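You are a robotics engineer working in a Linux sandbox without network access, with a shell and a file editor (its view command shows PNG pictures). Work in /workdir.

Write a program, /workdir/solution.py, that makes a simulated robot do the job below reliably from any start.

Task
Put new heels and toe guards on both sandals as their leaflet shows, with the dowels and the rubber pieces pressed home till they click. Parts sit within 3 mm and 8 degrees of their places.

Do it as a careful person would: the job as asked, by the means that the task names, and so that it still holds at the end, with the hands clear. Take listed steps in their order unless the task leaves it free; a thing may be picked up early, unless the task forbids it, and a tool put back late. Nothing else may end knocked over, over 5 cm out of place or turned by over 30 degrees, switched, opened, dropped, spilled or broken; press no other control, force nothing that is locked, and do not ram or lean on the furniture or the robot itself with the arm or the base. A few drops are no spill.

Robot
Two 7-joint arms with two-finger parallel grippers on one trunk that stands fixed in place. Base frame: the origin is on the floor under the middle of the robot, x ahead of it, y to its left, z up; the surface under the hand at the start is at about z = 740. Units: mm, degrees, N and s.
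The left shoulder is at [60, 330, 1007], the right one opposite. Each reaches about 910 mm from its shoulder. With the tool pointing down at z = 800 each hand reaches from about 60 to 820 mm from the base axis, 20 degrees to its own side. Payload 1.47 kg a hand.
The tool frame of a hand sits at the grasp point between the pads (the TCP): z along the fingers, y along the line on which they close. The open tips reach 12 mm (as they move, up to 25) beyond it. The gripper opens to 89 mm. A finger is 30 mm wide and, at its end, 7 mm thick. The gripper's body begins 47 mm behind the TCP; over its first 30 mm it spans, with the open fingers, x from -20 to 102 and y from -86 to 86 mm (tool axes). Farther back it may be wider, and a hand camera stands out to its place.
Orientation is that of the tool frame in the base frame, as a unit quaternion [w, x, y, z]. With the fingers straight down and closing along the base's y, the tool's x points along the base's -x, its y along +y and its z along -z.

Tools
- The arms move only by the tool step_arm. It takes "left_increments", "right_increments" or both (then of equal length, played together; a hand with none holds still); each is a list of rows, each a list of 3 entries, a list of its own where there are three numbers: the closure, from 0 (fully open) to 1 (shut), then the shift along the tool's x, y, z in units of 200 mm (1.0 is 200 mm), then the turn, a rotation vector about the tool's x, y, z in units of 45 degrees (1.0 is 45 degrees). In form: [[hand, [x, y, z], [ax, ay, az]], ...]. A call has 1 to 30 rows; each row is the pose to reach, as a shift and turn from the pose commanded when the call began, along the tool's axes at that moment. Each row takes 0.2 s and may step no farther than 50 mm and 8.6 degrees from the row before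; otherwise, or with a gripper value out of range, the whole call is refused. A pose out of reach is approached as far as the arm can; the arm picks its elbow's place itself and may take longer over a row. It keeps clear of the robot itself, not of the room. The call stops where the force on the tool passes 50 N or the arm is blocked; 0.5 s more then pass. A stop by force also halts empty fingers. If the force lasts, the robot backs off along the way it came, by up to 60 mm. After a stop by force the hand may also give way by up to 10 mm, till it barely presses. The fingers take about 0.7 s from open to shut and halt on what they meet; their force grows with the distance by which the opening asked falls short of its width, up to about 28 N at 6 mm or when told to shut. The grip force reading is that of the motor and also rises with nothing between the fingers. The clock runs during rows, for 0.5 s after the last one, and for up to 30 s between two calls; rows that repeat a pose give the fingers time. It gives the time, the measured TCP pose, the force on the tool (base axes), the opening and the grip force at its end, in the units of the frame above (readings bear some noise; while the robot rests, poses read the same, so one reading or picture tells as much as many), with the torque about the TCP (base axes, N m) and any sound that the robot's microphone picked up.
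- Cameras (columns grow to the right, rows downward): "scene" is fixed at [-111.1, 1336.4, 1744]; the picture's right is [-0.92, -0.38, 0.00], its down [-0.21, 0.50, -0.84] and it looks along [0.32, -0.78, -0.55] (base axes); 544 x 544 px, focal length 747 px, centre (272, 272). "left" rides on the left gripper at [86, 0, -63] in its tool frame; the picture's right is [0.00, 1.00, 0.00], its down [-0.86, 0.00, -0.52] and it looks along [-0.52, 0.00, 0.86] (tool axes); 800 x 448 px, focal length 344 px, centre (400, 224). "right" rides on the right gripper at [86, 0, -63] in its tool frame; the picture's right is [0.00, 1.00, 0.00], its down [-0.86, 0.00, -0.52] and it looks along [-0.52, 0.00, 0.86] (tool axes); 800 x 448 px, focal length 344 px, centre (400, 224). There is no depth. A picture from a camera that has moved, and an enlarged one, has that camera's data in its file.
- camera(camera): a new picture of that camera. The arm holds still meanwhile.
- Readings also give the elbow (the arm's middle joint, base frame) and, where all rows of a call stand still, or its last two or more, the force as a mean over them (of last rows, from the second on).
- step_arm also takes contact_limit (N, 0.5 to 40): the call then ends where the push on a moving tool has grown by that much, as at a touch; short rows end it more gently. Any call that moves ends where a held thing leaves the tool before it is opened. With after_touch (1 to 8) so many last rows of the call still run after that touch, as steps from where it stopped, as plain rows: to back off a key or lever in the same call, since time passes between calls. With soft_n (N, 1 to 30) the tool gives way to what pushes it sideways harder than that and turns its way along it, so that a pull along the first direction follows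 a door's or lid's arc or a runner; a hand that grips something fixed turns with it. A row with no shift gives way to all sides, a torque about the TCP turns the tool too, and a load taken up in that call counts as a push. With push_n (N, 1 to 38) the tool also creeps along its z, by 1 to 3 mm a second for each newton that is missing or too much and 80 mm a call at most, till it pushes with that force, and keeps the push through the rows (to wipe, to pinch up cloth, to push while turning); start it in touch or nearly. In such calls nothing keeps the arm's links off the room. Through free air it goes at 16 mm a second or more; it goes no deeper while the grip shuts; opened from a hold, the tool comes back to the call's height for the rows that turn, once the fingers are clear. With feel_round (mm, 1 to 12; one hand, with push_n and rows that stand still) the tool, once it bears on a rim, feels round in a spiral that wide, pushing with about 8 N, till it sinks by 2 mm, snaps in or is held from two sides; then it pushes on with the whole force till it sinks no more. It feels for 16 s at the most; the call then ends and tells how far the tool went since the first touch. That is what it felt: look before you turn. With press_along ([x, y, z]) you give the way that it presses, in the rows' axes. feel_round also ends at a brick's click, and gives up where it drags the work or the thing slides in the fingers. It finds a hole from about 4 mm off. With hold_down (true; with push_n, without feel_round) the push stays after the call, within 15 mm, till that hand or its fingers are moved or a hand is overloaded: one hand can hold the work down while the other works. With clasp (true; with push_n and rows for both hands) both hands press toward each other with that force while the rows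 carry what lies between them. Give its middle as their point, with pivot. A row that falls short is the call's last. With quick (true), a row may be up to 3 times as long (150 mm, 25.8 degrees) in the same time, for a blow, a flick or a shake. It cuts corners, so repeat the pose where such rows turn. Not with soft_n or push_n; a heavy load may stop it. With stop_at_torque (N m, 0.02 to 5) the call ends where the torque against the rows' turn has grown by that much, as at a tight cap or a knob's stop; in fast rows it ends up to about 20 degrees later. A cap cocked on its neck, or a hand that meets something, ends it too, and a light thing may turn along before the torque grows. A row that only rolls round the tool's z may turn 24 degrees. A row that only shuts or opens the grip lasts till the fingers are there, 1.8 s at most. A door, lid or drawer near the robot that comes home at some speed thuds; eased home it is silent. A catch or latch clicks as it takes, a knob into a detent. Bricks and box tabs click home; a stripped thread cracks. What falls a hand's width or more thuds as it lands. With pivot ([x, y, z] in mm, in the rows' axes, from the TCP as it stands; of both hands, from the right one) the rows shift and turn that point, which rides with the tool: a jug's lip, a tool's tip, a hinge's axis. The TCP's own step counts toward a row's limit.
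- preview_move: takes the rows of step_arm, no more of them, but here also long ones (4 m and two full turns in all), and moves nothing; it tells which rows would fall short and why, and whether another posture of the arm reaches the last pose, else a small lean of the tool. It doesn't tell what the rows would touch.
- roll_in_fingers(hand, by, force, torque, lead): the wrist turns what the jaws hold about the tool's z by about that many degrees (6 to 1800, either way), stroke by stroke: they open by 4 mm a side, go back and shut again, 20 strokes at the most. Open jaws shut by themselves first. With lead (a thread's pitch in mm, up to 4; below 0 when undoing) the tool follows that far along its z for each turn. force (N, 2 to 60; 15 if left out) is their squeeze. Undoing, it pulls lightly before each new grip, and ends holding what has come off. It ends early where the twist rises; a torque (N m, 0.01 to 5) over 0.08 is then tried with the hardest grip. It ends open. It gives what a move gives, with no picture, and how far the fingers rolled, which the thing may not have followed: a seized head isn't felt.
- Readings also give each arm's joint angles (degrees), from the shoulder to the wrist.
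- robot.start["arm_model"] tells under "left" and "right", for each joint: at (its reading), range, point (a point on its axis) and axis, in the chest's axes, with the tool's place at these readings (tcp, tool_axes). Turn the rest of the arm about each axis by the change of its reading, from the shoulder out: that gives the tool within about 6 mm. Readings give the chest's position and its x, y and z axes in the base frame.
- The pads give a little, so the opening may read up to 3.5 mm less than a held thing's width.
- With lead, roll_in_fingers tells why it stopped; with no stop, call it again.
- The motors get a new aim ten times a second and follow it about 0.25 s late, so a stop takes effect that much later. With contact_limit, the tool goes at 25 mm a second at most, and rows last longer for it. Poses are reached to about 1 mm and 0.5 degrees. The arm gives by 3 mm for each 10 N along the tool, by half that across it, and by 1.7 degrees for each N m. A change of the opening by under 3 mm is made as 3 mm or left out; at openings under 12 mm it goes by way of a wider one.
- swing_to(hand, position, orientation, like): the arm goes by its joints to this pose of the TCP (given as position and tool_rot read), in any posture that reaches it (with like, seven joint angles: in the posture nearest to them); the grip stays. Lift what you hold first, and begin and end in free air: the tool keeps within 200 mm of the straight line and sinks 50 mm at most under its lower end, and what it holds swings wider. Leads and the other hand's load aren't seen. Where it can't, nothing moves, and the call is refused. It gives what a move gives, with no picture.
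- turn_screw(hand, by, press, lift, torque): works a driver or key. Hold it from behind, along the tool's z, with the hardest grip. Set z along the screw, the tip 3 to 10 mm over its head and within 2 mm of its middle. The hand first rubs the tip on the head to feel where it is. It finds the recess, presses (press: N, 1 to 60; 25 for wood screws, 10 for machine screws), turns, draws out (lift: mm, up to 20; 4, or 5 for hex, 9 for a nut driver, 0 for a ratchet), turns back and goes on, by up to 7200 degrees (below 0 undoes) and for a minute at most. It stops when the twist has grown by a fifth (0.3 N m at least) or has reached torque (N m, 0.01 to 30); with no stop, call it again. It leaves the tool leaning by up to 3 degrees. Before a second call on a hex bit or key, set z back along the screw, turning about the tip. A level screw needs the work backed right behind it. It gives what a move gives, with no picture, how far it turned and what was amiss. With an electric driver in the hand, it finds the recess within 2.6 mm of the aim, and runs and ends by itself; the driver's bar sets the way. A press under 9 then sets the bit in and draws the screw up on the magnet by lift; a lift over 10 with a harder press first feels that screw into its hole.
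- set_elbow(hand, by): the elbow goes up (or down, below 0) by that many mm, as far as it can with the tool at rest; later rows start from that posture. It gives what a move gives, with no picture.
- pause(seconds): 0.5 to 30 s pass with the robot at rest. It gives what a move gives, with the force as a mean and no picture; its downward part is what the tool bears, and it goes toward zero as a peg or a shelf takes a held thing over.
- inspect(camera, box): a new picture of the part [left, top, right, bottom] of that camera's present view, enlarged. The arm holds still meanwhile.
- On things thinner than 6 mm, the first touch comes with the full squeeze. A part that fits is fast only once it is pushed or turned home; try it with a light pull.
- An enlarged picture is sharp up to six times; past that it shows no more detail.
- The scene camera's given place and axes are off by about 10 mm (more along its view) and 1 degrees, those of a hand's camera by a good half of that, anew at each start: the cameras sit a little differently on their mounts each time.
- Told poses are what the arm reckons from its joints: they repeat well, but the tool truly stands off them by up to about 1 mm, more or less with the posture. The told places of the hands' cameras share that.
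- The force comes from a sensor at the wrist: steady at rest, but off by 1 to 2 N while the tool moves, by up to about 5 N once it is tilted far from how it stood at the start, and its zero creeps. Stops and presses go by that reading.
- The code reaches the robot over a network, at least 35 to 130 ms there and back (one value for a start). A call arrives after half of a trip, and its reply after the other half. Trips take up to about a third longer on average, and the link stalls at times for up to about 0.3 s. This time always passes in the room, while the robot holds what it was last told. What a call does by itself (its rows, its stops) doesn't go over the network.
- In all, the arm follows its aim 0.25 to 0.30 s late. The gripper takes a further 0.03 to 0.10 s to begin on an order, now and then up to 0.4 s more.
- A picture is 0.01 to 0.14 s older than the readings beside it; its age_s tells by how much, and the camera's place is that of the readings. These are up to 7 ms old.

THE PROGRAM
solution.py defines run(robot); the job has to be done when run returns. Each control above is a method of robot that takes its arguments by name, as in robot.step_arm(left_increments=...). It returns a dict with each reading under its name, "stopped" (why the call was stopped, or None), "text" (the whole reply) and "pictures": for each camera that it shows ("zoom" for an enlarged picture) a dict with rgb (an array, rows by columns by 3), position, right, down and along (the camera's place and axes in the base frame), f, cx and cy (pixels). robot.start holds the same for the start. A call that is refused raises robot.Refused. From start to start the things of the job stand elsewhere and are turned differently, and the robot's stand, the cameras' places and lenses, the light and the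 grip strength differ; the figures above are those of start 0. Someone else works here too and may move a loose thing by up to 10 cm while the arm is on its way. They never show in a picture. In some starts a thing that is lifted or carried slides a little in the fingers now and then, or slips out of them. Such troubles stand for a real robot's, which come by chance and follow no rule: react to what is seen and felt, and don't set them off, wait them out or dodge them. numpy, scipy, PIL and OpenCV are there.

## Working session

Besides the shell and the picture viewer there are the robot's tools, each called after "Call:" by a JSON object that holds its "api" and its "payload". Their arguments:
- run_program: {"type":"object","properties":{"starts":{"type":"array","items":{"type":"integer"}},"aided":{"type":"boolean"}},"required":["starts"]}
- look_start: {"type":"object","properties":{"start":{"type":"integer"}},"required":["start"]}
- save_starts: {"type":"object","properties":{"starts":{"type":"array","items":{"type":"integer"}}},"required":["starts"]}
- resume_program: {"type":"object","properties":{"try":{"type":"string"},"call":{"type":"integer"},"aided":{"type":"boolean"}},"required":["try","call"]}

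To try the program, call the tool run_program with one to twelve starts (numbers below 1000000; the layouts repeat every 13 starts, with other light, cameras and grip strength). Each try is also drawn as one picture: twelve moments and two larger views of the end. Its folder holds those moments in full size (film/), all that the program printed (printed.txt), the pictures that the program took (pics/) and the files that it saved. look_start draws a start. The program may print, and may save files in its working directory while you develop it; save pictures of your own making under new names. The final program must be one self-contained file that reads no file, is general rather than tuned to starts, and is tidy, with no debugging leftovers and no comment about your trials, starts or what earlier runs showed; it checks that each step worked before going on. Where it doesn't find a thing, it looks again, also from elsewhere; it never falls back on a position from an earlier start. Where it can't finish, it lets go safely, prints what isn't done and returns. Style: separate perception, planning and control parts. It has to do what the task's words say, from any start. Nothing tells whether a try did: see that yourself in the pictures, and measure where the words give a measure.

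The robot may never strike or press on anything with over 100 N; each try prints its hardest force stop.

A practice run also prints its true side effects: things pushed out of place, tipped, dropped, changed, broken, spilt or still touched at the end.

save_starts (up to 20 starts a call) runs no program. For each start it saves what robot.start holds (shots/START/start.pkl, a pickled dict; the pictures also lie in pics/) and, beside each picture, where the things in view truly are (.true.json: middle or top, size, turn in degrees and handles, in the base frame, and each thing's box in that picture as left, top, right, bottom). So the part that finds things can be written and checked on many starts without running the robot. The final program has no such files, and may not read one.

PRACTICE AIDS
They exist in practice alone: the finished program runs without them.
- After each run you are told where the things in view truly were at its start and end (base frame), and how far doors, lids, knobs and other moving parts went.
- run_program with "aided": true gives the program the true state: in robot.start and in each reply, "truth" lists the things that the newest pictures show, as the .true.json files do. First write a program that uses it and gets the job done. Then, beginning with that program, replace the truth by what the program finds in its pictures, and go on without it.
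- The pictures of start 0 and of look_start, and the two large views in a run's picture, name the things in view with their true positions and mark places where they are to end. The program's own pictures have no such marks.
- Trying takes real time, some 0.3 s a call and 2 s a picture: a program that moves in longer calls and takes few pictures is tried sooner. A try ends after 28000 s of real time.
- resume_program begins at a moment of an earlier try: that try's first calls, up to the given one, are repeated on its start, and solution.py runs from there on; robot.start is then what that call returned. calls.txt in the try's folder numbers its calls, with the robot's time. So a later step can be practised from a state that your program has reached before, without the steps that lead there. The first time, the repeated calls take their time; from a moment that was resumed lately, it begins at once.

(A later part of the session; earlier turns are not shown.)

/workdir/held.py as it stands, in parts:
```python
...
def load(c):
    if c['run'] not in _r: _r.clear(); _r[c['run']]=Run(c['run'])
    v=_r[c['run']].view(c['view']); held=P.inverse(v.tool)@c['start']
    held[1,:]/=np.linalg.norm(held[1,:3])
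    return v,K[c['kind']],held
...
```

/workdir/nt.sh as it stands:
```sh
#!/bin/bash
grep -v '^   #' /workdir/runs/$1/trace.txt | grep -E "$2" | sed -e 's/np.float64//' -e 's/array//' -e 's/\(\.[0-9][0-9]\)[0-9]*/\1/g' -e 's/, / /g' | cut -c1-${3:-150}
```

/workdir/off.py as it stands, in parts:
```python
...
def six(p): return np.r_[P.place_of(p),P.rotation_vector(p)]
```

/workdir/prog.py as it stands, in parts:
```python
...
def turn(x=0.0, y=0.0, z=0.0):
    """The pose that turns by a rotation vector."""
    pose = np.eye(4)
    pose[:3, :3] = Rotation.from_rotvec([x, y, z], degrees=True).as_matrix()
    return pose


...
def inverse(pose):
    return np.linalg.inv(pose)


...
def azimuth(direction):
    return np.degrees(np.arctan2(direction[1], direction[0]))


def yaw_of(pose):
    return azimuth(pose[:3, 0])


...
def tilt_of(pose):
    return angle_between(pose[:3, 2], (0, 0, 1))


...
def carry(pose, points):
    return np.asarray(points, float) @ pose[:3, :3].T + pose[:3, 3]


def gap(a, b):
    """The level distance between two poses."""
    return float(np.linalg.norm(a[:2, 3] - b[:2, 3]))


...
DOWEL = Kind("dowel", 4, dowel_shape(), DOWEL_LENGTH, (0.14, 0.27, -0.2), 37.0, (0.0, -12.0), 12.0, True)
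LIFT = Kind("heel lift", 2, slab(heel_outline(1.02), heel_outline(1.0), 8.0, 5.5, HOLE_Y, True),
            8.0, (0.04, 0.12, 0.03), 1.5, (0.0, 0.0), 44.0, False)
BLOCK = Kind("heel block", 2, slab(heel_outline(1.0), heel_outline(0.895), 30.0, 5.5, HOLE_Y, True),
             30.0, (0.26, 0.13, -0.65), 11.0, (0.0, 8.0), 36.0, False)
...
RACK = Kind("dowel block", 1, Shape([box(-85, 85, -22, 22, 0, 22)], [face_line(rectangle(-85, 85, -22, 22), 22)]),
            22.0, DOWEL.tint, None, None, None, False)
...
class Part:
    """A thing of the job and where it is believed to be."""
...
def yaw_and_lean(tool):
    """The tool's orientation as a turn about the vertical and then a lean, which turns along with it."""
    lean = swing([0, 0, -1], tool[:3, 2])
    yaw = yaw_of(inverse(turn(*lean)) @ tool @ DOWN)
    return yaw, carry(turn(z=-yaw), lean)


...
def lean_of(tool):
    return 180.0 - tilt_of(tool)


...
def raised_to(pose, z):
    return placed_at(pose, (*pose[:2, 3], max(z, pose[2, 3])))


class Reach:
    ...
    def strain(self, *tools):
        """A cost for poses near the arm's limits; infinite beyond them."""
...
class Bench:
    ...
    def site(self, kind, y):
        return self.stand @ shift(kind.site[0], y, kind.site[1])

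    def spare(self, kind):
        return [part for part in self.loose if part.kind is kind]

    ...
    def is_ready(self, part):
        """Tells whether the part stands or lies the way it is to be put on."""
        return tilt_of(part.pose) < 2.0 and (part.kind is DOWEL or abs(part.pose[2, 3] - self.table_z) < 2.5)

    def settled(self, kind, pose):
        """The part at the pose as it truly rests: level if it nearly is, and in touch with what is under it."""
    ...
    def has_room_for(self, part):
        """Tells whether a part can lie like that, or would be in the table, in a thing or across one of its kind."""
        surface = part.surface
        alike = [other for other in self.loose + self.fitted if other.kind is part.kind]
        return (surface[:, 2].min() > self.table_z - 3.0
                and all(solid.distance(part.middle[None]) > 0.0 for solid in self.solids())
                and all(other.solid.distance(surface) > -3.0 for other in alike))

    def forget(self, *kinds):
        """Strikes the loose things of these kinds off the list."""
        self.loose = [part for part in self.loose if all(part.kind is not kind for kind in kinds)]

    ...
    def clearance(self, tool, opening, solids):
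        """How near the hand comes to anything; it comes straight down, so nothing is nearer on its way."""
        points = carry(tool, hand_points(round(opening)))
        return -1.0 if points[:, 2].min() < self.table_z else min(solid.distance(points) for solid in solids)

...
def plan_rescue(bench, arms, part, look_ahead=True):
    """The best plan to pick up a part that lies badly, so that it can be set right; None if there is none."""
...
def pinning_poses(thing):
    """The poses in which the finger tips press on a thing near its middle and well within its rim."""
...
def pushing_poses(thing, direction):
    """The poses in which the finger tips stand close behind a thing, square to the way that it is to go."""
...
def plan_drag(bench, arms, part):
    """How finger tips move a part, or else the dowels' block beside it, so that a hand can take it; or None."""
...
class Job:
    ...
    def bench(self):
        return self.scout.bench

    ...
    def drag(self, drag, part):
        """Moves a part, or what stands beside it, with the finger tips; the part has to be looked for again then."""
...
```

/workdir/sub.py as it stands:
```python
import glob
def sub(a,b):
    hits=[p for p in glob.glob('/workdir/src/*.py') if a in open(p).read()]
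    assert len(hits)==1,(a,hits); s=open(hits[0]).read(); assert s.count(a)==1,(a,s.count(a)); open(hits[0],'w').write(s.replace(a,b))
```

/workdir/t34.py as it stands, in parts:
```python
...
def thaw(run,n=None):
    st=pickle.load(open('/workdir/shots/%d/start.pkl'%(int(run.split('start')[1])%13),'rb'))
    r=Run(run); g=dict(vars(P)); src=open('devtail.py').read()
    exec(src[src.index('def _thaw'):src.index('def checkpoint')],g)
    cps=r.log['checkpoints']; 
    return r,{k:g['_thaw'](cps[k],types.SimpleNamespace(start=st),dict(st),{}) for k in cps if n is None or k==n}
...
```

```bash
cd /workdir && cat ex/land2.py && cat t34.py && cat build.py && for s in 6 7 11; do echo == $s; ./nt.sh 035_start$s 'EXAMINE|PLAN|DRAG|TROUBLE|DROP' 170 | tail -n 22; done
```

```text
# dowel steps only, with drops made on purpose at the stance, to exercise the recovery
_line_up = Job.line_up
_DROPS = {}
def _dropping(self, arm, spin, y):
    out = _line_up(self, arm, spin, y)
    kind = arm.load.kind; rng = _DROPS["rng"]
    key = (kind.name, y)
    if key not in _DROPS:
        _DROPS[key] = 1
        if rng.uniform() < 0.7:
            arm.let_go(14.0)
            note("DROP", kind.name, _six(arm.pose)[:3])
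            raise Slipped(place_of(arm.pose))
    return out
Job.line_up = _dropping
_examine = Scout.examine
def _ex(self, kind, point):
    r = _examine(self, kind, point)
    note("  TRUE", [((carry(inverse(self.bench.stand), t["centre"]) + (0, 0, 75)).round().tolist(), t["centre"], t["tilt"]) for t in self.robot.truth or [] if t["name"] == kind.name and np.linalg.norm(np.array(t["centre"]) - point) < 40])
    return r
Scout.examine = _ex
def experiment(robot):
    _DROPS["rng"] = np.random.default_rng(int(robot.start["left_position"][0] * 10 + robot.start["right_position"][1]) + 7)
    job = Job(robot); job.scout.get_bearings()
    job.left_over = list(STEPS[:4])
    job.work(); job.work(); job.withdraw()
    print("left", [name_of(*s) for s in job.left_over])
from off import *
from prog import *
import types
P.note=lambda *a:None
def thaw(run,n=None):
    st=pickle.load(open('/workdir/shots/%d/start.pkl'%(int(run.split('start')[1])%13),'rb'))
    r=Run(run); g=dict(vars(P)); src=open('devtail.py').read()
    exec(src[src.index('def _thaw'):src.index('def checkpoint')],g)
    cps=r.log['checkpoints']; 
    return r,{k:g['_thaw'](cps[k],types.SimpleNamespace(start=st),dict(st),{}) for k in cps if n is None or k==n}
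if __name__=='__main__':
    r,js=thaw(sys.argv[1])
    for k,j in js.items():
        b=j.bench
        bad=[p for p in b.loose if p.kind is not RACK and not b.is_ready(p)]
        if bad: print(k,[(p.kind.name,six(inverse(b.stand)@p.pose).round().tolist()) for p in bad])
def show(b,arms,part):
    import time
    t=time.time(); plan=plan_rescue(b,arms,part)
    if plan:
        tool=part.pose@inverse(plan.held); print(plan.arm.side,yaw_and_lean(tool),plan.width,plan.opening,plan.cost,six(plan.held),upright_hold(part.kind,plan.held) is not None,end=' ')
    else: print(None,end=' ')
    print('%.0fs'%(time.time()-t))
import sys,glob,re
parts=sorted(glob.glob('/workdir/src/[a-z]_*.py'))
text=''.join(open(p).read().rstrip('\n')+'\n\n' for p in parts).rstrip('\n')+'\n'
open('/workdir/prog.py','w').write(text)
if len(sys.argv)>1:
    text+='\n\n'+open('/workdir/devtail.py').read()
    for extra in sys.argv[2:]: text+='\n\n'+open(extra).read()
else:
    text=''.join(l for l in text.splitlines(True) if not re.match(r'\s*(note|checkpoint)\(',l))
    assert '_six' not in text and 'note(' not in text
    compile(text,'solution.py','exec')
open('/workdir/solution.py','w').write(text)
print(len(text.splitlines()),'lines')
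== 6
EXAMINE dowel [399.03 -114.3 754.55] [395.95 -100.65 755.05] tilt 90.0 0.65 False False
DRAG dowel left [395.95 -100.65 755.05] ((89.99) ([-10.39   6.           0.        ])) [-11.69 -2.69 0.0] 0.0 6.25
EXAMINE dowel [393.72 -103.53 755.77] [393.48 -103.06 755.05] tilt 90.0 0.81 False False
PLAN dowel left [393.48 -103.06 755.05] ((100.42) ([-2.66e-32  9.99e-32  0.00e+00])) 10.0 5.17 True
PLAN dowel right [290.7 -65.21 773.05] ((102.16) ([0. 0. 0.])) 10.0 0.0 False
DROP dowel [380.1 -145.1 939.0]
TROUBLE Slipped('it left the fingers')
EXAMINE dowel [342.95 -127.95 760.12] [339.44 -123.23 754.74] tilt 89.99 0.75 False False
DRAG dowel block right [339.44 -123.23 754.74] ((0.0) ([0. 0. 0.])) [-22.85 7.33 0.0] 6.0 6.32
EXAMINE dowel [329.22 -128.55 749.45] [329.67 -128.37 744.74] tilt 90.0 0.74 False False
PLAN dowel left [256.24 -14.44 773.05] ((104.09) ([0. 0. 0.])) 10.0 0.0 False
TROUBLE NotToBeHad('no dowel is to be seen where a hand can take it')
EXAMINE dowel [333.07 -131.99 758.47] [328.9 -128.58 744.75] tilt 89.99 0.77 False False
TROUBLE NotToBeHad('no dowel is to be seen where a hand can take it')
EXAMINE dowel [332.91 -132.43 760.14] [329.0 -128.45 744.75] tilt 89.97 0.75 False False
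TROUBLE NotToBeHad('no dowel is to be seen where a hand can take it')
EXAMINE dowel [333.09 -132.64 760.33] [328.77 -128.37 744.77] tilt 89.94 0.65 False False
TROUBLE NotToBeHad('no dowel is to be seen where a hand can take it')
EXAMINE dowel [333.3 -132.32 758.82] [329.01 -128.83 744.75] tilt 89.99 0.72 False False
TROUBLE NotToBeHad('no dowel is to be seen where a hand can take it')
EXAMINE dowel [333.31 -132.27 759.11] [328.84 -128.7 744.78] tilt 89.92 0.7 False False
TROUBLE NotToBeHad('no dowel is to be seen where a hand can take it')
== 7
PLAN dowel left [334.01 -25.51 773.02] ((88.20) ([0. 0. 0.])) 10.0 0.0 False
DROP dowel [430.1 122.1 941.3]
TROUBLE Slipped('it left the fingers')
EXAMINE dowel [405.19 222.1 751.53] [405.03 220.48 753.02] tilt 89.98 0.64 False False
PLAN dowel left [405.03 220.48 753.02] ((15.82) ([3.47e-30 1.84e-31 0.00e+00])) 10.0 5.31 True
PLAN dowel right [335.25 19.78 773.02] ((88.19) ([0. 0. 0.])) 10.0 0.0 False
PLAN dowel left [336.67 64.75 773.02] ((88.19) ([0. 0. 0.])) 10.0 0.0 False
DROP dowel [430.2 2.3 940.2]
TROUBLE Slipped('it left the fingers')
EXAMINE dowel [424.1 49.55 748.28] [424.28 47.98 755.02] tilt 89.99 0.77 False False
PLAN dowel left [338.08 109.46 773.02] ((88.21) ([0. 0. 0.])) 10.0 0.0 False
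TROUBLE NotToBeHad('no dowel is to be seen where a hand can take it')
EXAMINE dowel [423.53 49.81 750.75] [424.51 47.79 755.03] tilt 89.97 0.79 False False
TROUBLE NotToBeHad('no dowel is to be seen where a hand can take it')
EXAMINE dowel [423.64 49.81 751.08] [424.3 47.79 755.02] tilt 89.99 0.76 False False
TROUBLE NotToBeHad('no dowel is to be seen where a hand can take it')
EXAMINE dowel [423.6 49.73 750.65] [424.24 47.69 755.02] tilt 89.99 0.76 False False
TROUBLE NotToBeHad('no dowel is to be seen where a hand can take it')
EXAMINE dowel [423.87 49.68 750.32] [424.13 47.98 755.02] tilt 89.99 0.73 False False
TROUBLE NotToBeHad('no dowel is to be seen where a hand can take it')
EXAMINE dowel [423.52 49.64 751.03] [424.29 48.06 755.02] tilt 89.99 0.75 False False
TROUBLE NotToBeHad('no dowel is to be seen where a hand can take it')
== 11
EXAMINE dowel [415.83 30.86 748.52] [414.75 30.01 755.7] tilt 89.6 0.8 False False
TROUBLE NotToBeHad('no dowel is to be seen where a hand can take it')
EXAMINE dowel [415.45 30.52 750.54] [414.82 29.75 755.52] tilt 90.0 0.86 False False
TROUBLE NotToBeHad('no dowel is to be seen where a hand can take it')
EXAMINE dowel [415.42 30.98 749.44] [414.83 29.57 755.55] tilt 89.93 0.88 False False
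TROUBLE NotToBeHad('no dowel is to be seen where a hand can take it')
EXAMINE dowel [414.91 29.13 754.48] [415.02 29.5 755.52] tilt 89.99 0.83 False False
TROUBLE NotToBeHad('no dowel is to be seen where a hand can take it')
EXAMINE dowel [415.63 31.09 749.34] [414.74 29.7 755.52] tilt 90.0 0.83 False False
TROUBLE NotToBeHad('no dowel is to be seen where a hand can take it')
EXAMINE dowel [414.44 28.96 757.22] [414.81 30.03 755.52] tilt 90.0 0.87 False False
TROUBLE NotToBeHad('no dowel is to be seen where a hand can take it')
EXAMINE dowel [414.55 29.34 755.59] [414.79 30.08 755.52] tilt 90.0 0.86 False False
TROUBLE NotToBeHad('no dowel is to be seen where a hand can take it')
EXAMINE dowel [414.25 29.28 757.08] [414.74 29.62 755.52] tilt 90.0 0.89 False False
TROUBLE NotToBeHad('no dowel is to be seen where a hand can take it')
EXAMINE dowel [416.01 31.53 747.98] [414.99 29.8 755.52] tilt 90.0 0.9 False False
TROUBLE NotToBeHad('no dowel is to be seen where a hand can take it')
EXAMINE dowel [415.4 30.79 749.93] [414.82 29.61 755.6] tilt 89.82 0.87 False False
TROUBLE NotToBeHad('no dowel is to be seen where a hand can take it')
EXAMINE dowel [415.21 31.05 749.4] [414.53 29.81 755.52] tilt 90.0 0.79 False False
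TROUBLE NotToBeHad('no dowel is to be seen where a hand can take it')
```

```bash
cd /workdir && cat > t44.py <<'EOF'
from t34 import *
import time
for run in sys.argv[1:]:
    r,js=thaw(run)
    seen=[]
    for k,j in js.items():
        b=j.bench
        for p in b.loose:
            if p.kind is DOWEL and not b.is_ready(p):
                rel=inverse(b.stand)@p.pose
                m=carry(rel,p.kind.shape.middle)
                if any(np.linalg.norm(m-s)<5 for s in seen): continue
                seen.append(m)
                print(run,k,'middle',m.round(1),'axis az',round(azimuth(rel[:3,2])),'fitted',[round(carry(inverse(b.stand),f.middle)[1]) for f in b.fitted],
                      'rack',[(six(inverse(b.stand)@q.pose)[[0,1,5]].round().tolist()) for q in b.spare(RACK)], 'moved',b.rack_moved,'in rack',len(b.spare(DOWEL))-1)
EOF
python3 t44.py 035_start5 035_start6 035_start7 035_start11 035_start12; cat mc8.py | head -60; cat both.sh; nproc
```

```text
035_start11 134 middle [ 23.1 128.7 -70. ] axis az 162 fitted [71] rack [[-88.0, -37.0, 91.0]] moved False in rack 2
from mc import *
R=[(23,7,64,-100,380),(29,-13,72,-100,380),(-4,-49,50,-105,380),(-5,37,175,-110,380),(40,-9,159,-81,380),(83,-13,50,-100,380)]
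for x,y,yaw,rack,sx in R[int(sys.argv[1])::2]:
    b,arms=world(DOWEL,rack,(sx,-10),3); part=lying(b,DOWEL,x,y,yaw); b.loose.append(part)
    print(desc(b,part), 'rescue',plan_rescue(b,arms,part) is not None)
    print([(d.round(1).tolist(),len(t)) for d,f,t in strokes(b,arms,part)])
    print([(d.way.round()[:2].tolist(),round(lean_of(d.tool))) for d in drags_of(b,arms,part,72)],flush=True)
(timeout 570 python3 $1 0 $2 > /tmp/d.txt 2>&1 &  timeout 570 python3 $1 1 $2 > /tmp/l.txt 2>&1; wait); cat /tmp/d.txt /tmp/l.txt | sed 's/np.float64//g; s/array//g; s/\(\.[0-9]\)[0-9]*/\1/g; s/  */ /g'
2
```

```bash
cd /workdir && cat mc.py | head -70; cat mc7.py | head -50; cat devtail.py
```

```text
import sys,pickle,types,time,numpy as np
sys.path.insert(0,'/workdir')
import prog as P
from prog import *
P.note=lambda *a:None
np.set_printoptions(precision=1,suppress=True,linewidth=200)
def world(kind,rack_x=-64,stand=(380,-10),stage=None):
    st=pickle.load(open('/workdir/shots/3/start.pkl','rb'))
    robot=types.SimpleNamespace(start=st)
    crew=Crew(robot)
    b=Bench(shift(*stand,815)); b.tape=290
    b.leaflet=b.stand@shift(215,0,-75)
    k=[i for i,s in enumerate(STEPS) if s[0] is kind][-1] if stage is None else stage
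    b.fitted=[Part(kk,b.site(kk,y)) for kk,y in STEPS[:k]]
    b.loose=[Part(RACK,b.stand@shift(rack_x,20,-75)@turn(z=90))]
    return b,crew.arms
def lying(b,kind,x,y,yaw,flip=False):
    pose=turn(z=yaw)@(turn(y=90) if kind is DOWEL else turn(x=180*flip))
    m=carry(pose,kind.shape.middle); pose=shift(x-m[0],y-m[1])@pose
    pose=shift(z=-65-carry(pose,kind.shape.corners)[:,2].min())@pose
    return Part(kind,b.stand@pose)
def feasible(b,part):
    pts=carry(inverse(b.stand)@part.pose,skin(part.kind.shape.corners,4.0))
    if min(np.hypot(pts[:,0]-8,pts[:,1]-y).min() for y in (60,-60))<20: return False
    return b.loose[0].solid.distance(carry(b.stand,pts))>0
def samples(kind,n,seed=0):
    rng=np.random.default_rng(seed); out=[]
    while len(out)<n:
        rack=rng.uniform(-150,-63); b,arms=world(kind,rack)
        x,y=rng.normal(-10,45),rng.normal(0,60)
        if not(-38<x<128 and abs(y)<112): continue
        part=lying(b,kind,x,y,rng.uniform(0,360),rng.uniform()<.5)
        if feasible(b,part): b.loose.append(part); out.append((b,arms,part))
    return out
def desc(b,part):
    m=carry(inverse(b.stand),part.middle); a=azimuth(part.pose[:3,2 if part.kind is DOWEL else 0])
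    return 'x %4.0f y %4.0f yaw %4.0f rack %4.0f'%(m[0],m[1],a%180 if part.kind is DOWEL else a,b.loose[0].pose[0,3]-b.stand[0,3])
if __name__=='__main__':
    kind={k.name.split()[-1]:k for k in (DOWEL,)+FLAT_KINDS}[sys.argv[1]]
    ok=0;S=samples(kind,int(sys.argv[2]))
    for b,arms,part in S:
        t=time.time(); plan=plan_rescue(b,arms,part); ok+=plan is not None
        print(desc(b,part),None if plan is None else (round(plan.cost,1),yaw_and_lean(part.pose@inverse(plan.held))),'%.0fs'%(time.time()-t),flush=True)
    print(ok,len(S))
from mc import *
R=[(23,7,64,-100,380),(29,-13,72,-100,380),(-4,-49,50,-105,380),(-23,-19,104,-64,380),(40,-9,159,-81,380),(-28,4,37,-100,380)]
for x,y,yaw,rack,sx in R[int(sys.argv[1])::2]:
    b,arms=world(DOWEL,rack,(sx,-10),3); part=lying(b,DOWEL,x,y,yaw); b.loose.append(part)
    t=time.time(); d=plan_drag(b,arms,part)
    print(desc(b,part),('drag',d.thing.kind.name,round(d.cost,1),d.arm.side,yaw_and_lean(d.tool),d.way) if d else None,'%.0fs'%(time.time()-t),flush=True)
# ---- development only: records what happens
import pickle as _pickle, time as _time, traceback as _tb, sys as _sys
_LOG = {"calls": [], "views": [], "fits": []}
_TXT = open("trace.txt", "w")
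def note(*a):
    print(*[np.round(x, 2).tolist() if isinstance(x, (np.ndarray, float, np.floating)) else x for x in a], file=_TXT); _TXT.flush()
def _six(p): return np.r_[place_of(p), rotation_vector(p)]
class _Rec:
    def __init__(s, robot):
        s._r = robot; s.start = robot.start; s.Refused = robot.Refused; s.n = 0; s.k = 0; s.truth = robot.start.get("truth")
        for k, p in robot.start.get("pictures", {}).items(): p["n"] = 0; p["name"] = k; p["k"] = 0
        _LOG["rec"] = s
    def __getattr__(s, name):
        def call(**k):
            r = getattr(s._r, name)(**k); s.n += 1
            for kk, p in r.get("pictures", {}).items(): s.k += 1; p["n"] = s.n; p["name"] = kk; p["k"] = s.k
            if r.get("truth") is not None: s.truth = r["truth"]
            _LOG["calls"].append((s.n, name, k, {a: b for a, b in r.items() if a != "pictures"}))
            if name == "step_arm":
                h = "left" if "left_increments" in k else "right"
                ex = [l[:110] for l in r["text"].split("\n") if not l.startswith(("left", "right", "chest", "clock", "truth"))]
                note("   #%d" % s.n, h[0], len(k[h + "_increments"]), r["clock"], r[h + "_position"], "F", r[h + "_wrist_force"], "w", r[h + "_grip_width"], "j7", r[h + "_joint angles"][6], ex or "")
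            else: note("   #%d" % s.n, name, k)
            return r
        return call
_view_init = View.__init__
def _vi(self, picture, tcp, opening, mount, *a):
    _view_init(self, picture, tcp, opening, mount, *a)
    self.n = len(_LOG["views"])
    _LOG["views"].append(dict(picture={k: v for k, v in picture.items() if k != "rgb"}, tcp=tcp, opening=opening, mount=mount,
                              truth=_LOG["rec"].truth, caller=[f.name for f in _tb.extract_stack()[-6:-1]]))
View.__init__ = _vi
_fit_shape = fit_shape
def fit_shape(view, shape, pose, freedom, *a, **k):
    f = _fit_shape(view, shape, pose, freedom, *a, **k)
    view = view[-1] if isinstance(view, list) else view
    pts = shape.edges(carry(inverse(f.pose), view.eye))[0]
    w = carry(f.pose, pts)
    _LOG["fits"].append(dict(view=view.n, start=pose, pose=f.pose, support=f.support, freedom=freedom, px=np.float32(view.project(w[view.shows(w)])),
                             caller=_sys._getframe(1).f_code.co_name))
    return f
_run = run
def run(robot):
    t = _time.time()
    try:
        (globals().get("experiment") or _run)(_Rec(robot))
    except Exception:
        _tb.print_exc(file=_TXT); _TXT.flush(); print("EXC", repr(_sys.exc_info()[1]), [f.name for f in _tb.extract_tb(_sys.exc_info()[2])][2:])
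    finally:
        _LOG["pictures"] = _LOG["rec"].k; n = _LOG.pop("rec").n
        _pickle.dump(_LOG, open("log.pkl", "wb"))
        print("calls", n, "real", round(_time.time() - t))
def _freeze(o):
    if isinstance(o, Kind): return ("__kind", o.name)
    if isinstance(o, _Rec): return ("__robot",)
    if isinstance(o, (Arm, Bench, Part, Reach, Job, Crew, Scout)): return ("__obj", id(o), type(o).__name__, {k: _freeze(v) for k, v in o.__dict__.items() if k != "readings"})
    if isinstance(o, list): return [_freeze(x) for x in o]
    if type(o) is tuple: return ("__tuple", [_freeze(x) for x in o])
    if isinstance(o, dict): return {k: _freeze(v) for k, v in o.items()}
    return o
def _thaw(o, robot, readings, seen):
    if isinstance(o, tuple) and o and isinstance(o[0], str):
        if o[0] == "__kind": return {k.name: k for k in (DOWEL, RACK) + FLAT_KINDS}[o[1]]
        if o[0] == "__robot": return robot
        if o[0] == "__tuple": return tuple(_thaw(x, robot, readings, seen) for x in o[1])
        if o[0] == "__obj":
            if o[1] not in seen:
                x = seen[o[1]] = object.__new__(globals()[o[2]])
                x.__dict__.update({k: _thaw(v, robot, readings, seen) for k, v in o[3].items()})
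                if o[2] == "Arm": x.readings = readings
            return seen[o[1]]
    if isinstance(o, list): return [_thaw(x, robot, readings, seen) for x in o]
    if isinstance(o, dict): return {k: _thaw(v, robot, readings, seen) for k, v in o.items()}
    return o
def checkpoint(job):
    n = _LOG["rec"].n
    _LOG.setdefault("checkpoints", {})[n] = _freeze(job); note("CHECKPOINT", n)
def restore(robot, folder, n):
    robot.n = n
    return _thaw(_pickle.load(open("/workdir/runs/%s/log.pkl" % folder, "rb"))["checkpoints"][n], robot, dict(robot.start), {})
```

```bash
cd /workdir && cat > t44.py <<'EOF'
from t34 import *
import time
def cases(run):
    r,js=thaw(run)
    j=js[max(js)]; b=j.bench
    out=[]
    for f in r.log['fits'][::-1]:
        if f['caller']=='fit_level' and f['support']>0.7:
            p=b.settled(DOWEL,f['pose'])
            if 80<tilt_of(p.pose) and b.has_room_for(p) and all(np.linalg.norm(p.middle-q.middle)>12 for q in out):
                tr=[t for t in (r.log['views'][f['view']]['truth'] or []) if t['name']=='dowel' and np.linalg.norm(np.array(t['centre'])-p.middle)<3]
                last=[t for v in r.log['views'][-14:] for t in (v['truth'] or []) if t['name']=='dowel' and np.linalg.norm(np.array(t['centre'])-p.middle)<3]
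                if tr and last: out.append(p)
    return j,b,out
if __name__=='__main__':
  keep={}
  for run in sys.argv[1:]:
    j,b,out=cases(run)
    for p in out:
        rel=inverse(b.stand)@p.pose; m=carry(rel,p.kind.shape.middle)
        print(run,'middle',m.round(1),'axis az',round(azimuth(rel[:3,2])),'fitted',[round(carry(inverse(b.stand),f.middle)[1]) for f in b.fitted],
                      'rack',[(six(inverse(b.stand)@q.pose)[[0,1,5]].round().tolist()) for q in b.spare(RACK)], 'moved',b.rack_moved,'stand',b.stand[:2,3].round())
    keep[run]=[p.pose for p in out]
  pickle.dump(keep,open('/tmp/cases.pkl','wb'))
EOF
python3 t44.py 035_start5 035_start6 035_start7 035_start11 035_start12; python3 - <<'EOF'
import pickle
l=pickle.load(open('/workdir/runs/035_start6/log.pkl','rb'))
print(l['views'][-1]['truth'][:3])
EOF
```

```text
035_start6 middle [-51.4 -18.6 -70. ] axis az 100 fitted [71, 49, -49] rack [[-107.0, 30.0, 104.0]] moved True stand [ 380. -110.]
035_start7 middle [ -5.9   8.2 -60. ] axis az -36 fitted [71, 48, -50] rack [[-94.0, 2.0, 88.0]] moved False stand [430.  40.]
035_start11 middle [ 34.6  -9.3 -60. ] axis az -73 fitted [71, 49] rack [[-89.0, -38.0, 91.0]] moved False stand [380.  39.]
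035_start11 middle [ 23.1 128.7 -70. ] axis az 162 fitted [71, 49] rack [[-89.0, -38.0, 91.0]] moved False stand [380.  39.]
035_start12 middle [  8.   31.7 -60. ] axis az 144 fitted [71, 49] rack [[-93.0, -4.0, 88.0]] moved False stand [380. -10.]
035_start12 middle [ 18.3 -26.6 -60. ] axis az -179 fitted [71, 49] rack [[-93.0, -4.0, 88.0]] moved False stand [380. -10.]
[{'name': 'heel lift', 'centre': [311.0, 53.0, 744.0], 'size': [53.0, 56.0, 8.0], 'yaw': 71.0, 'tilt': 0, 'foot_top_z': [740.0, 748.0]}, {'name': 'heel block', 'centre': [421.0, 50.0, 755.0], 'size': [52.0, 55.0, 30.0], 'yaw': -122.0, 'tilt': 0, 'foot_top_z': [740.0, 770.0]}, {'name': 'heel lift', 'centre': [302.0, 151.0, 744.0], 'size': [53.0, 56.0, 8.0], 'yaw': -147.0, 'tilt': 0, 'foot_top_z': [740.0, 748.0]}]
```

```bash
cd /workdir && cat > t45.py <<'EOF'
from t34 import *
import time
keep=pickle.load(open('/tmp/cases.pkl','rb'))
C=[(run,p) for run in keep for p in keep[run]]
def strokes(bench, arms, thing):
    def within_reach(tools):
        return [(arm, tool) for tool in tools if bench.clearance(tool, 0, solids) > 2.0
                for arm in arms if arm.reach.strain(tool, raised_to(tool, bench.travel_z)) < 1.0]
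    solids = bench.solids(but=thing)
    pinning = within_reach(pinning_poses(thing)) if thing.kind in (LIFT, BLOCK, RACK) else []
    for angle in range(0, 360, 30):
        direction = turn(z=yaw_of(bench.stand) + angle)[:3, 0]
        t=pinning or within_reach(pushing_poses(thing, direction))
        if not pinning and t: print('   dir',angle,len(t),flush=True)
        yield (direction, 6.0 if pinning else 0.0, t)
P.strokes=strokes
for run,pose in C[int(sys.argv[1])::2]:
    r,js=thaw(run); j=js[max(js)]; b=j.bench; arms=j.crew.arms
    b.forget(DOWEL); part=Part(DOWEL,pose); b.loose.append(part); b.snags=[]; b.rack_moved=False
    rel=inverse(b.stand)@pose
    print(run,carry(rel,DOWEL.shape.middle).round(),round(azimuth(rel[:3,2])))
    t=time.time(); d=plan_drag(b,arms,part)
    print('  ->',('drag',d.thing.kind.name,round(d.cost,1),d.arm.side,yaw_and_lean(d.tool),d.way) if d else None,'%.0fs'%(time.time()-t),flush=True)
EOF
bash both.sh t45.py
```

```text
035_start6 [-51. -19. -70.] 100
 dir 270 70
 dir 300 64
 -> ('drag', 'dowel block', (9.8), 'right', ((0.0), ([0., 0., 0.])), ([-12. , -0.0, 0. ])) 69s
035_start11 [ 35. -9. -60.] -73
 dir 0 140
 dir 30 12
 dir 330 123
 -> None 76s
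035_start12 [ 8. 32. -60.] 144
 dir 0 90
 dir 30 124
 dir 60 3
 dir 90 12
 dir 180 2
 -> None 68s
035_start7 [ -6. 8. -60.] -36
 dir 0 967
 dir 30 588
 dir 60 78
 dir 90 12
 dir 150 1
 dir 180 44
 dir 210 10
 dir 300 12
 dir 330 284
 -> ('drag', 'dowel', (7.8), 'left', ((105.0), ([-11.5, 3.1, 0. ])), ([-41.5, -24.0, 0. ])) 69s
035_start11 [ 23. 129. -70.] 162
 dir 0 94
 dir 30 2
 dir 300 3
 dir 330 118
 -> None 30s
035_start12 [ 18. -27. -60.] -179
 dir 0 182
 dir 300 10
 dir 330 261
 -> None 39s
```

```bash
cd /workdir && cp -r src old/src_035 && cat > /tmp/e.py <<'EOF'
import sys; sys.path.insert(0,'/workdir')
from sub import sub
sub('''        self.rack_moved = False
''','''        self.rack_leeway = 40.0  # by so much the dowels' block may still be drawn aside
''')
sub('''    racks = [] if bench.rack_moved else [rack for rack in bench.spare(RACK) if gap(rack.pose, part.pose) < 130.0]
    for thing, longest in [(part, 72.0)] + [(rack, 24.0) for rack in racks]:''',
'''    racks = [rack for rack in bench.spare(RACK) if gap(rack.pose, part.pose) < 130.0]
    for thing, longest in [(part, 72.0)] + [(rack, bench.rack_leeway) for rack in racks]:''')
sub('''        bench.rack_moved |= drag.thing.kind is RACK
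''','''        if drag.thing.kind is RACK:
            bench.rack_leeway -= np.linalg.norm(drag.way)
''')
sub('''    for angle in range(0, 360, 90 if thing.kind is DOWEL else 30):
        direction = turn(z=azimuth(thing.pose[:3, 2 if thing.kind is DOWEL else 0]) + angle)[:3, 0]
        yield (direction, 6.0, pinning) if pinning else (direction, 0.0, within_reach(pushing_poses(thing, direction)))
''','''    for angle in range(0, 360, 30):
        direction = turn(z=azimuth(thing.pose[:3, 2 if thing.kind is DOWEL else 0]) + angle)[:3, 0]
        if pinning:
            yield Stroke(direction, 6.0, pinning, 0.0)
        else:
            veers = thing.kind is DOWEL and angle % 90 > 0
            yield Stroke(direction, 0.0, within_reach(pushing_poses(thing, direction)), 4.0 * veers)
''')
sub('''    """Yields the ways for finger tips to move a thing: (direction, downward force, arms and poses that get at it).

    Flat wood follows a finger that presses on it; rubber and dowels have to be pushed.
    """''','''    """Yields the ways for finger tips to move a thing, each with the arms and poses that get at it.

    Flat wood follows a finger that presses on it; rubber and dowels have to be pushed.
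    """''')
sub('''    for direction, force, touches in strokes(bench, arms, thing):''','''    for direction, force, touches, cost in strokes(bench, arms, thing):''')
sub('''force, 0.04 * length + 0.03 * lean_of(tool))''','''force, cost + 0.04 * length + 0.03 * lean_of(tool))''')
sub('''Drag = namedtuple(''','''Stroke = namedtuple("Stroke", "direction force touches cost")
Drag = namedtuple(''')
EOF
python3 /tmp/e.py && python3 build.py dev ex/land2.py && cat > t45.py <<'EOF'
from t34 import *
import time
keep=pickle.load(open('/tmp/cases.pkl','rb'))
C=[(run,p) for run in keep for p in keep[run]]
for run,pose in C[int(sys.argv[1])::2]:
    r,js=thaw(run); j=js[max(js)]; b=j.bench; arms=j.crew.arms
    b.forget(DOWEL); part=Part(DOWEL,pose); b.loose.append(part); b.snags=[]; b.rack_leeway=16. if b.rack_moved else 40.
    rel=inverse(b.stand)@pose
    print(run,carry(rel,DOWEL.shape.middle).round(),round(azimuth(rel[:3,2])))
    t=time.time(); d=plan_drag(b,arms,part)
    print('  ->',('drag',d.thing.kind.name,round(d.cost,1),d.arm.side,yaw_and_lean(d.tool),d.way) if d else None,'%.0fs'%(time.time()-t),flush=True)
EOF
bash both.sh t45.py
```

```text
2598 lines
035_start6 [-51. -19. -70.] 100
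 -> ('drag', 'dowel block', (9.8), 'right', ((0.0), ([0., 0., 0.])), ([-11.5, 3.2, 0. ])) 48s
035_start11 [ 35. -9. -60.] -73
 -> None 75s
035_start12 [ 8. 32. -60.] 144
 -> None 69s
035_start7 [ -6. 8. -60.] -36
 -> ('drag', 'dowel', (12.7), 'left', ((105.0), ([-11.5, 3.1, 0. ])), ([-32.7, -14.8, 0. ])) 56s
035_start11 [ 23. 129. -70.] 162
 -> None 26s
035_start12 [ 18. -27. -60.] -179
 -> None 37s
```

```bash
cd /workdir && cat > t46.py <<'EOF'
from t34 import *
import time
keep=pickle.load(open('/tmp/cases.pkl','rb'))
C=[(run,p) for run in keep for p in keep[run]][1:]
for run,pose in C[int(sys.argv[1])::2]:
    r,js=thaw(run); j=js[max(js)]; b=j.bench; arms=j.crew.arms
    b.forget(DOWEL); part=Part(DOWEL,pose); b.loose.append(part); b.snags=[]; b.rack_leeway=40.
    rel=inverse(b.stand)@pose
    print(run,carry(rel,DOWEL.shape.middle).round(),round(azimuth(rel[:3,2])))
    for fitted in ([],[71],[49],[71,-71],[71,49],[71,-71,49]):
        b.fitted=[Part(DOWEL,b.site(DOWEL,y)) for y in fitted]
        t=time.time(); d=plan_rescue(b,arms,part,False)
        print('  ',fitted,d and (round(d.cost,1),yaw_and_lean(part.pose@inverse(d.held)),d.width),flush=True)
EOF
bash both.sh t46.py
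```

```text
035_start7 [ -6. 8. -60.] -36
 [] None
 [71] None
 [49] None
 [71, -71] None
 [71, 49] None
 [71, -71, 49] None
035_start11 [ 23. 129. -70.] 162
 [] None
 [71] None
 [49] None
 [71, -71] None
 [71, 49] None
 [71, -71, 49] None
035_start12 [ 18. -27. -60.] -179
 [] None
 [71] None
 [49] None
 [71, -71] None
 [71, 49] None
 [71, -71, 49] None
035_start11 [ 35. -9. -60.] -73
 [] None
 [71] None
 [49] None
 [71, -71] None
 [71, 49] None
 [71, -71, 49] None
035_start12 [ 8. 32. -60.] 144
 [] None
 [71] None
 [49] None
 [71, -71] None
 [71, 49] None
 [71, -71, 49] None
```

Call:
{"api": "run_program", "payload": {"starts": [6,7,19,20,15,3], "aided": true}}

```text
start 6: the program ran to its end; ended at 891 s after 436 calls; force stops 0; side effects: none; picture: runs/036_start6/film.png
truly, at the start (base frame, mm): heel lift middle [311.0, 53.0, 744.0], turned 71.0 degrees; heel block middle [421.0, 50.0, 755.0], turned -122.0 degrees; heel lift middle [302.0, 151.0, 744.0], turned -147.0 degrees; heel block middle [509.0, 54.0, 755.0], turned -85.0 degrees; dowel middle [281.0, -21.0, 773.0], turned -78.0 degrees; dowel middle [291.0, -65.0, 773.0], turned -78.0 degrees; heel tip middle [431.0, -300.0, 745.0], turned -149.0 degrees; toe guard middle [290.0, -293.0, 745.0], turned -155.0 degrees; dowel middle [300.0, -109.0, 773.0], turned -78.0 degrees; dowel middle [310.0, -153.0, 773.0], turned -78.0 degrees; heel tip middle [529.0, -291.0, 745.0], turned -140.0 degrees; toe guard middle [358.0, -264.0, 745.0], turned -91.0 degrees; dowel block middle [296.0, -87.0, 751.0], turned -78.0 degrees; phone middle [410.0, 250.0, 779.0], turned -90.0 degrees; foam cover middle [480.0, 215.0, 766.0], turned -90.0 degrees; upper pole middle [550.0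, 205.0, 781.0], turned -90.0 degrees
truly, at the end (base frame, mm): heel lift middle [311.0, 53.0, 744.0], turned 71.0 degrees; heel block middle [421.0, 50.0, 755.0], turned -122.0 degrees; heel lift middle [302.0, 151.0, 744.0], turned -147.0 degrees; heel block middle [509.0, 54.0, 755.0], turned -85.0 degrees; dowel middle [380.0, -181.0, 831.0], turned -59.0 degrees; heel tip middle [431.0, -300.0, 745.0], turned -149.0 degrees; toe guard middle [290.0, -293.0, 745.0], turned -155.0 degrees; dowel middle [380.0, -60.0, 831.0], turned -135.0 degrees; dowel middle [380.0, -39.0, 831.0], turned -105.0 degrees; heel tip middle [587.0, -329.0, 745.0], turned -140.0 degrees; toe guard middle [358.0, -264.0, 745.0], turned -91.0 degrees; ring light base middle [440.0, 450.0, 756.0], turned -90.0 degrees; microphone middle [480.0, 295.0, 786.0], turned -90.0 degrees; lower pole middle [550.0, 295.0, 789.0], turned -90.0 degrees; ring light leaflet middle [734.0, 450.0, 873.0], turned -90.0 degrees; phone middle [410.0, 250.0, 779.0], turned -90.0 degrees
dowel on the left sandal: it left the fingers
dowel on the right sandal: it left the fingers
dowel on the right sandal: it left the fingers
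dowel on the right sandal: the fingers shut to 0.0 mm, not to 10.0
dowel on the right sandal: it left the fingers
dowel on the right sandal: it left the fingers
left []
calls 436 real 1017

start 7: the program ran to its end; ended at 583 s after 300 calls; force stops 0; side effects: none; picture: runs/036_start7/film.png
truly, at the start (base frame, mm): heel lift middle [288.0, 195.0, 744.0], turned -5.0 degrees; heel block middle [599.0, 174.0, 755.0], turned 64.0 degrees; heel lift middle [413.0, 206.0, 744.0], turned -115.0 degrees; heel block middle [623.0, 266.0, 755.0], turned -161.0 degrees; dowel middle [338.0, 109.0, 773.0], turned -92.0 degrees; dowel middle [337.0, 64.0, 773.0], turned -92.0 degrees; heel tip middle [444.0, -113.0, 745.0], turned 6.0 degrees; toe guard middle [362.0, -167.0, 745.0], turned -1.0 degrees; dowel middle [335.0, 19.0, 773.0], turned -92.0 degrees; dowel middle [334.0, -26.0, 773.0], turned -92.0 degrees; heel tip middle [562.0, -160.0, 745.0], turned 62.0 degrees; toe guard middle [290.0, -88.0, 745.0], turned -87.0 degrees; dowel block middle [336.0, 42.0, 751.0], turned -92.0 degrees; phone middle [460.0, 400.0, 779.0], turned -90.0 degrees; battery pack middle [350.0, 400.0, 751.0], turned -90.0 degrees; foam cover middle [530.0, 365.0, 766.0], turned -90.0 degrees
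truly, at the end (base frame, mm): heel lift middle [288.0, 195.0, 744.0], turned -5.0 degrees; heel lift middle [416.0, 206.0, 744.0], turned -114.0 degrees; dowel middle [430.0, -30.0, 831.0], turned -135.0 degrees; dowel middle [430.0, -8.0, 831.0], turned 15.0 degrees; heel tip middle [444.0, -113.0, 745.0], turned 6.0 degrees; toe guard middle [362.0, -167.0, 745.0], turned -1.0 degrees; dowel middle [430.0, 90.0, 831.0], turned -91.0 degrees; dowel middle [430.0, 110.0, 831.0], turned 71.0 degrees; heel tip middle [562.0, -160.0, 745.0], turned 62.0 degrees; toe guard middle [290.0, -88.0, 745.0], turned -87.0 degrees; microphone middle [530.0, 445.0, 786.0], turned -90.0 degrees; phone middle [460.0, 400.0, 779.0], turned -90.0 degrees; lower pole middle [600.0, 445.0, 789.0], turned -90.0 degrees; ring light base middle [490.0, 600.0, 756.0], turned -90.0 degrees; foam cover middle [530.0, 365.0, 766.0], turned -90.0 degrees; ring light parts board middle [530.0, 400.0, 752.0], turned -90.0 degrees
dowel on the left sandal: it left the fingers
dowel on the right sandal: it left the fingers
dowel on the right sandal: it left the fingers
left []
calls 300 real 673

start 19: the program ran to its end; ended at 799 s after 273 calls; force stops 0; side effects: none; picture: runs/036_start19/film.png
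truly, at the start (base frame, mm): heel lift middle [311.0, 53.0, 744.0], turned 71.0 degrees; heel block middle [421.0, 50.0, 755.0], turned -122.0 degrees; heel lift middle [302.0, 151.0, 744.0], turned -147.0 degrees; heel block middle [509.0, 54.0, 755.0], turned -85.0 degrees; dowel middle [281.0, -21.0, 773.0], turned -78.0 degrees; dowel middle [291.0, -65.0, 773.0], turned -78.0 degrees; heel tip middle [431.0, -300.0, 745.0], turned -149.0 degrees; toe guard middle [290.0, -293.0, 745.0], turned -155.0 degrees; dowel middle [300.0, -109.0, 773.0], turned -78.0 degrees; dowel middle [310.0, -153.0, 773.0], turned -78.0 degrees; heel tip middle [529.0, -291.0, 745.0], turned -140.0 degrees; toe guard middle [358.0, -264.0, 745.0], turned -91.0 degrees; phone middle [410.0, 250.0, 779.0], turned -90.0 degrees; foam cover middle [480.0, 215.0, 766.0], turned -90.0 degrees; upper pole middle [550.0, 205.0, 781.0], turned -90.0 degrees; dowel block middle [296.0, -87.0, 751.0], turned -78.0 degrees
truly, at the end (base frame, mm): heel lift middle [311.0, 53.0, 744.0], turned 71.0 degrees; heel block middle [421.0, 50.0, 755.0], turned -122.0 degrees; heel lift middle [302.0, 151.0, 744.0], turned -147.0 degrees; heel block middle [509.0, 54.0, 755.0], turned -85.0 degrees; dowel middle [380.0, -159.0, 831.0], turned -89.0 degrees; dowel middle [403.0, -131.0, 755.0], turned 115.0 degrees; heel tip middle [431.0, -300.0, 745.0], turned -149.0 degrees; toe guard middle [290.0, -293.0, 745.0], turned -155.0 degrees; dowel middle [380.0, -61.0, 831.0], turned -90.0 degrees; dowel middle [380.0, -39.0, 831.0], turned -120.0 degrees; heel tip middle [529.0, -291.0, 745.0], turned -140.0 degrees; toe guard middle [358.0, -264.0, 745.0], turned -91.0 degrees; ring light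 base middle [440.0, 450.0, 756.0], turned -90.0 degrees; microphone middle [480.0, 295.0, 786.0], turned -90.0 degrees; lower pole middle [550.0, 295.0, 789.0], turned -90.0 degrees; ring light leaflet middle [734.0, 450.0, 873.0], turned -90.0 degrees
dowel on the right sandal: it left the fingers
dowel on the right sandal: no dowel is to be seen where a hand can take it
dowel on the right sandal: no dowel is to be seen where a hand can take it
dowel on the right sandal: no dowel is to be seen where a hand can take it
dowel on the right sandal: no dowel is to be seen where a hand can take it
dowel on the right sandal: no dowel is to be seen where a hand can take it
dowel on the right sandal: no dowel is to be seen where a hand can take it
left ['dowel on the right sandal']
calls 273 real 1166

start 20: the program ran to its end; ended at 707 s after 350 calls; force stops 0; side effects: none; picture: runs/036_start20/film.png
truly, at the start (base frame, mm): heel lift middle [288.0, 195.0, 744.0], turned -5.0 degrees; heel block middle [599.0, 174.0, 755.0], turned 64.0 degrees; heel lift middle [413.0, 206.0, 744.0], turned -115.0 degrees; heel block middle [623.0, 266.0, 755.0], turned -161.0 degrees; dowel middle [338.0, 109.0, 773.0], turned -92.0 degrees; dowel middle [337.0, 64.0, 773.0], turned -92.0 degrees; heel tip middle [444.0, -113.0, 745.0], turned 6.0 degrees; toe guard middle [362.0, -167.0, 745.0], turned -1.0 degrees; dowel middle [335.0, 19.0, 773.0], turned -92.0 degrees; dowel middle [334.0, -26.0, 773.0], turned -92.0 degrees; heel tip middle [562.0, -160.0, 745.0], turned 62.0 degrees; toe guard middle [290.0, -88.0, 745.0], turned -87.0 degrees; phone middle [460.0, 400.0, 779.0], turned -90.0 degrees; foam cover middle [530.0, 365.0,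 766.0], turned -90.0 degrees; dowel block middle [336.0, 42.0, 751.0], turned -92.0 degrees; battery pack middle [350.0, 400.0, 751.0], turned -90.0 degrees
truly, at the end (base frame, mm): dowel middle [430.0, -31.0, 831.0], turned -100.0 degrees; dowel middle [430.0, -9.0, 831.0], turned -10.0 degrees; heel tip middle [444.0, -113.0, 745.0], turned 6.0 degrees; toe guard middle [362.0, -167.0, 745.0], turned -1.0 degrees; heel tip middle [562.0, -160.0, 745.0], turned 62.0 degrees; toe guard middle [290.0, -88.0, 745.0], turned -87.0 degrees; lower pole middle [600.0, 445.0, 789.0], turned -90.0 degrees; ring light leaflet middle [784.0, 600.0, 873.0], turned -90.0 degrees
dowel on the left sandal: it left the fingers
dowel on the right sandal: it left the fingers
dowel on the right sandal: it left the fingers
dowel on the right sandal: the dowel is no longer where it was
left []
calls 350 real 829

start 15: the program ran to its end; ended at 1420 s after 560 calls; force stops 0; side effects: none; picture: runs/036_start15/film.png
truly, at the start (base frame, mm): heel lift middle [379.0, 217.0, 744.0], turned 148.0 degrees; heel block middle [592.0, 195.0, 755.0], turned 135.0 degrees; heel lift middle [433.0, 131.0, 744.0], turned -78.0 degrees; heel block middle [682.0, 188.0, 755.0], turned -150.0 degrees; dowel middle [339.0, 90.0, 773.0], turned -88.0 degrees; dowel middle [340.0, 45.0, 773.0], turned -88.0 degrees; heel tip middle [694.0, -233.0, 745.0], turned -1.0 degrees; toe guard middle [525.0, -217.0, 745.0], turned 176.0 degrees; dowel middle [342.0, 0.0, 773.0], turned -88.0 degrees; dowel middle [343.0, -45.0, 773.0], turned -88.0 degrees; heel tip middle [449.0, -179.0, 745.0], turned 147.0 degrees; toe guard middle [598.0, -209.0, 745.0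], turned -123.0 degrees; phone middle [510.0, 350.0, 779.0], turned -90.0 degrees; battery pack middle [400.0, 350.0, 751.0], turned -90.0 degrees; foam cover middle [580.0, 315.0, 766.0], turned -90.0 degrees; microphone middle [580.0, 395.0, 786.0], turned -90.0 degrees
truly, at the end (base frame, mm): heel lift middle [379.0, 217.0, 744.0], turned 148.0 degrees; heel block middle [592.0, 195.0, 755.0], turned 135.0 degrees; heel lift middle [433.0, 131.0, 744.0], turned -78.0 degrees; dowel middle [480.0, -81.0, 831.0], turned 104.0 degrees; dowel middle [480.0, 39.0, 831.0], turned -90.0 degrees; heel tip middle [694.0, -233.0, 745.0], turned -1.0 degrees; toe guard middle [525.0, -217.0, 745.0], turned 176.0 degrees; dowel middle [480.0, -59.0, 831.0], turned 45.0 degrees; dowel middle [480.0, 61.0, 831.0], turned 45.0 degrees; heel tip middle [451.0, -179.0, 745.0], turned 148.0 degrees; toe guard middle [598.0, -209.0, 745.0], turned -123.0 degrees; microphone middle [580.0, 395.0, 786.0], turned -90.0 degrees; phone middle [510.0, 350.0, 779.0], turned -90.0 degrees; ring light base middle [540.0, 550.0, 756.0], turned -90.0 degrees; battery pack middle [400.0, 350.0, 751.0], turned -90.0 degrees; lower pole middle [650.0, 395.0, 789.0], turned -90.0 degrees
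dowel on the left sandal: it left the fingers
dowel on the left sandal: it left the fingers
dowel on the right sandal: it left the fingers
dowel on the right sandal: no dowel is to be seen where a hand can take it
left []
calls 560 real 1611

start 3: the program ran to its end; ended at 2552 s after 981 calls; force stops 0; side effects: none; picture: runs/036_start3/film.png
truly, at the start (base frame, mm): heel lift middle [255.0, 199.0, 744.0], turned -8.0 degrees; heel block middle [482.0, 148.0, 755.0], turned 5.0 degrees; heel lift middle [379.0, 177.0, 744.0], turned -39.0 degrees; heel block middle [563.0, 202.0, 755.0], turned -173.0 degrees; dowel middle [318.0, 78.0, 773.0], turned -91.0 degrees; dowel middle [317.0, 33.0, 773.0], turned -91.0 degrees; heel tip middle [405.0, -239.0, 745.0], turned -154.0 degrees; toe guard middle [236.0, -128.0, 745.0], turned -98.0 degrees; dowel middle [316.0, -12.0, 773.0], turned -91.0 degrees; dowel middle [315.0, -57.0, 773.0], turned -91.0 degrees; heel tip middle [587.0, -197.0, 745.0], turned 40.0 degrees; toe guard middle [497.0, -188.0, 745.0], turned -83.0 degrees; dowel block middle [316.0, 10.0, 751.0], turned -91.0 degrees; phone middle [410.0, 350.0, 779.0], turned -90.0 degrees; foam cover middle [480.0, 315.0, 766.0], turned -90.0 degrees; sandal leaflet middle [719.0, 67.0, 873.0], turned -89.0 degrees
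truly, at the end (base frame, mm): heel lift middle [255.0, 199.0, 744.0], turned -8.0 degrees; heel block middle [482.0, 148.0, 755.0], turned 5.0 degrees; heel lift middle [379.0, 177.0, 744.0], turned -39.0 degrees; heel block middle [563.0, 202.0, 755.0], turned -173.0 degrees; dowel middle [380.0, -59.0, 831.0], turned 74.0 degrees; dowel middle [380.0, 38.0, 831.0], turned -165.0 degrees; heel tip middle [405.0, -239.0, 745.0], turned -154.0 degrees; toe guard middle [236.0, -128.0, 745.0], turned -98.0 degrees; dowel middle [362.0, -49.0, 755.0], turned -179.0 degrees; dowel middle [380.0, 61.0, 831.0], turned -47.0 degrees; heel tip middle [587.0, -197.0, 745.0], turned 40.0 degrees; toe guard middle [497.0, -188.0, 745.0], turned -83.0 degrees; microphone middle [480.0, 395.0, 786.0], turned -90.0 degrees; lower pole middle [550.0, 395.0, 789.0], turned -90.0 degrees; phone middle [410.0, 350.0, 779.0], turned -90.0 degrees; ring light parts board middle [480.0, 350.0, 752.0], turned -90.0 degrees
dowel on the left sandal: it left the fingers
dowel on the left sandal: it left the fingers
dowel on the right sandal: it left the fingers
dowel on the right sandal: no dowel is to be seen where a hand can take it
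dowel on the right sandal: no dowel is to be seen where a hand can take it
dowel on the right sandal: no dowel is to be seen where a hand can take it
dowel on the right sandal: no dowel is to be seen where a hand can take it
dowel on the right sandal: no dowel is to be seen where a hand can take it
dowel on the right sandal: no dowel is to be seen where a hand can take it
left ['dowel on the right sandal']
calls 981 real 2628
```

```bash
cd /workdir && python3 build.py && python3 lint.py; awk 'length>120' solution.py | wc -l; grep -n -i -E 'note\(|checkpoint|pickle|open\(|truth|trial' solution.py; cp solution.py old/final_037.py; cp -r src old/src_037
```

```text
2457 lines
once: []
0
```

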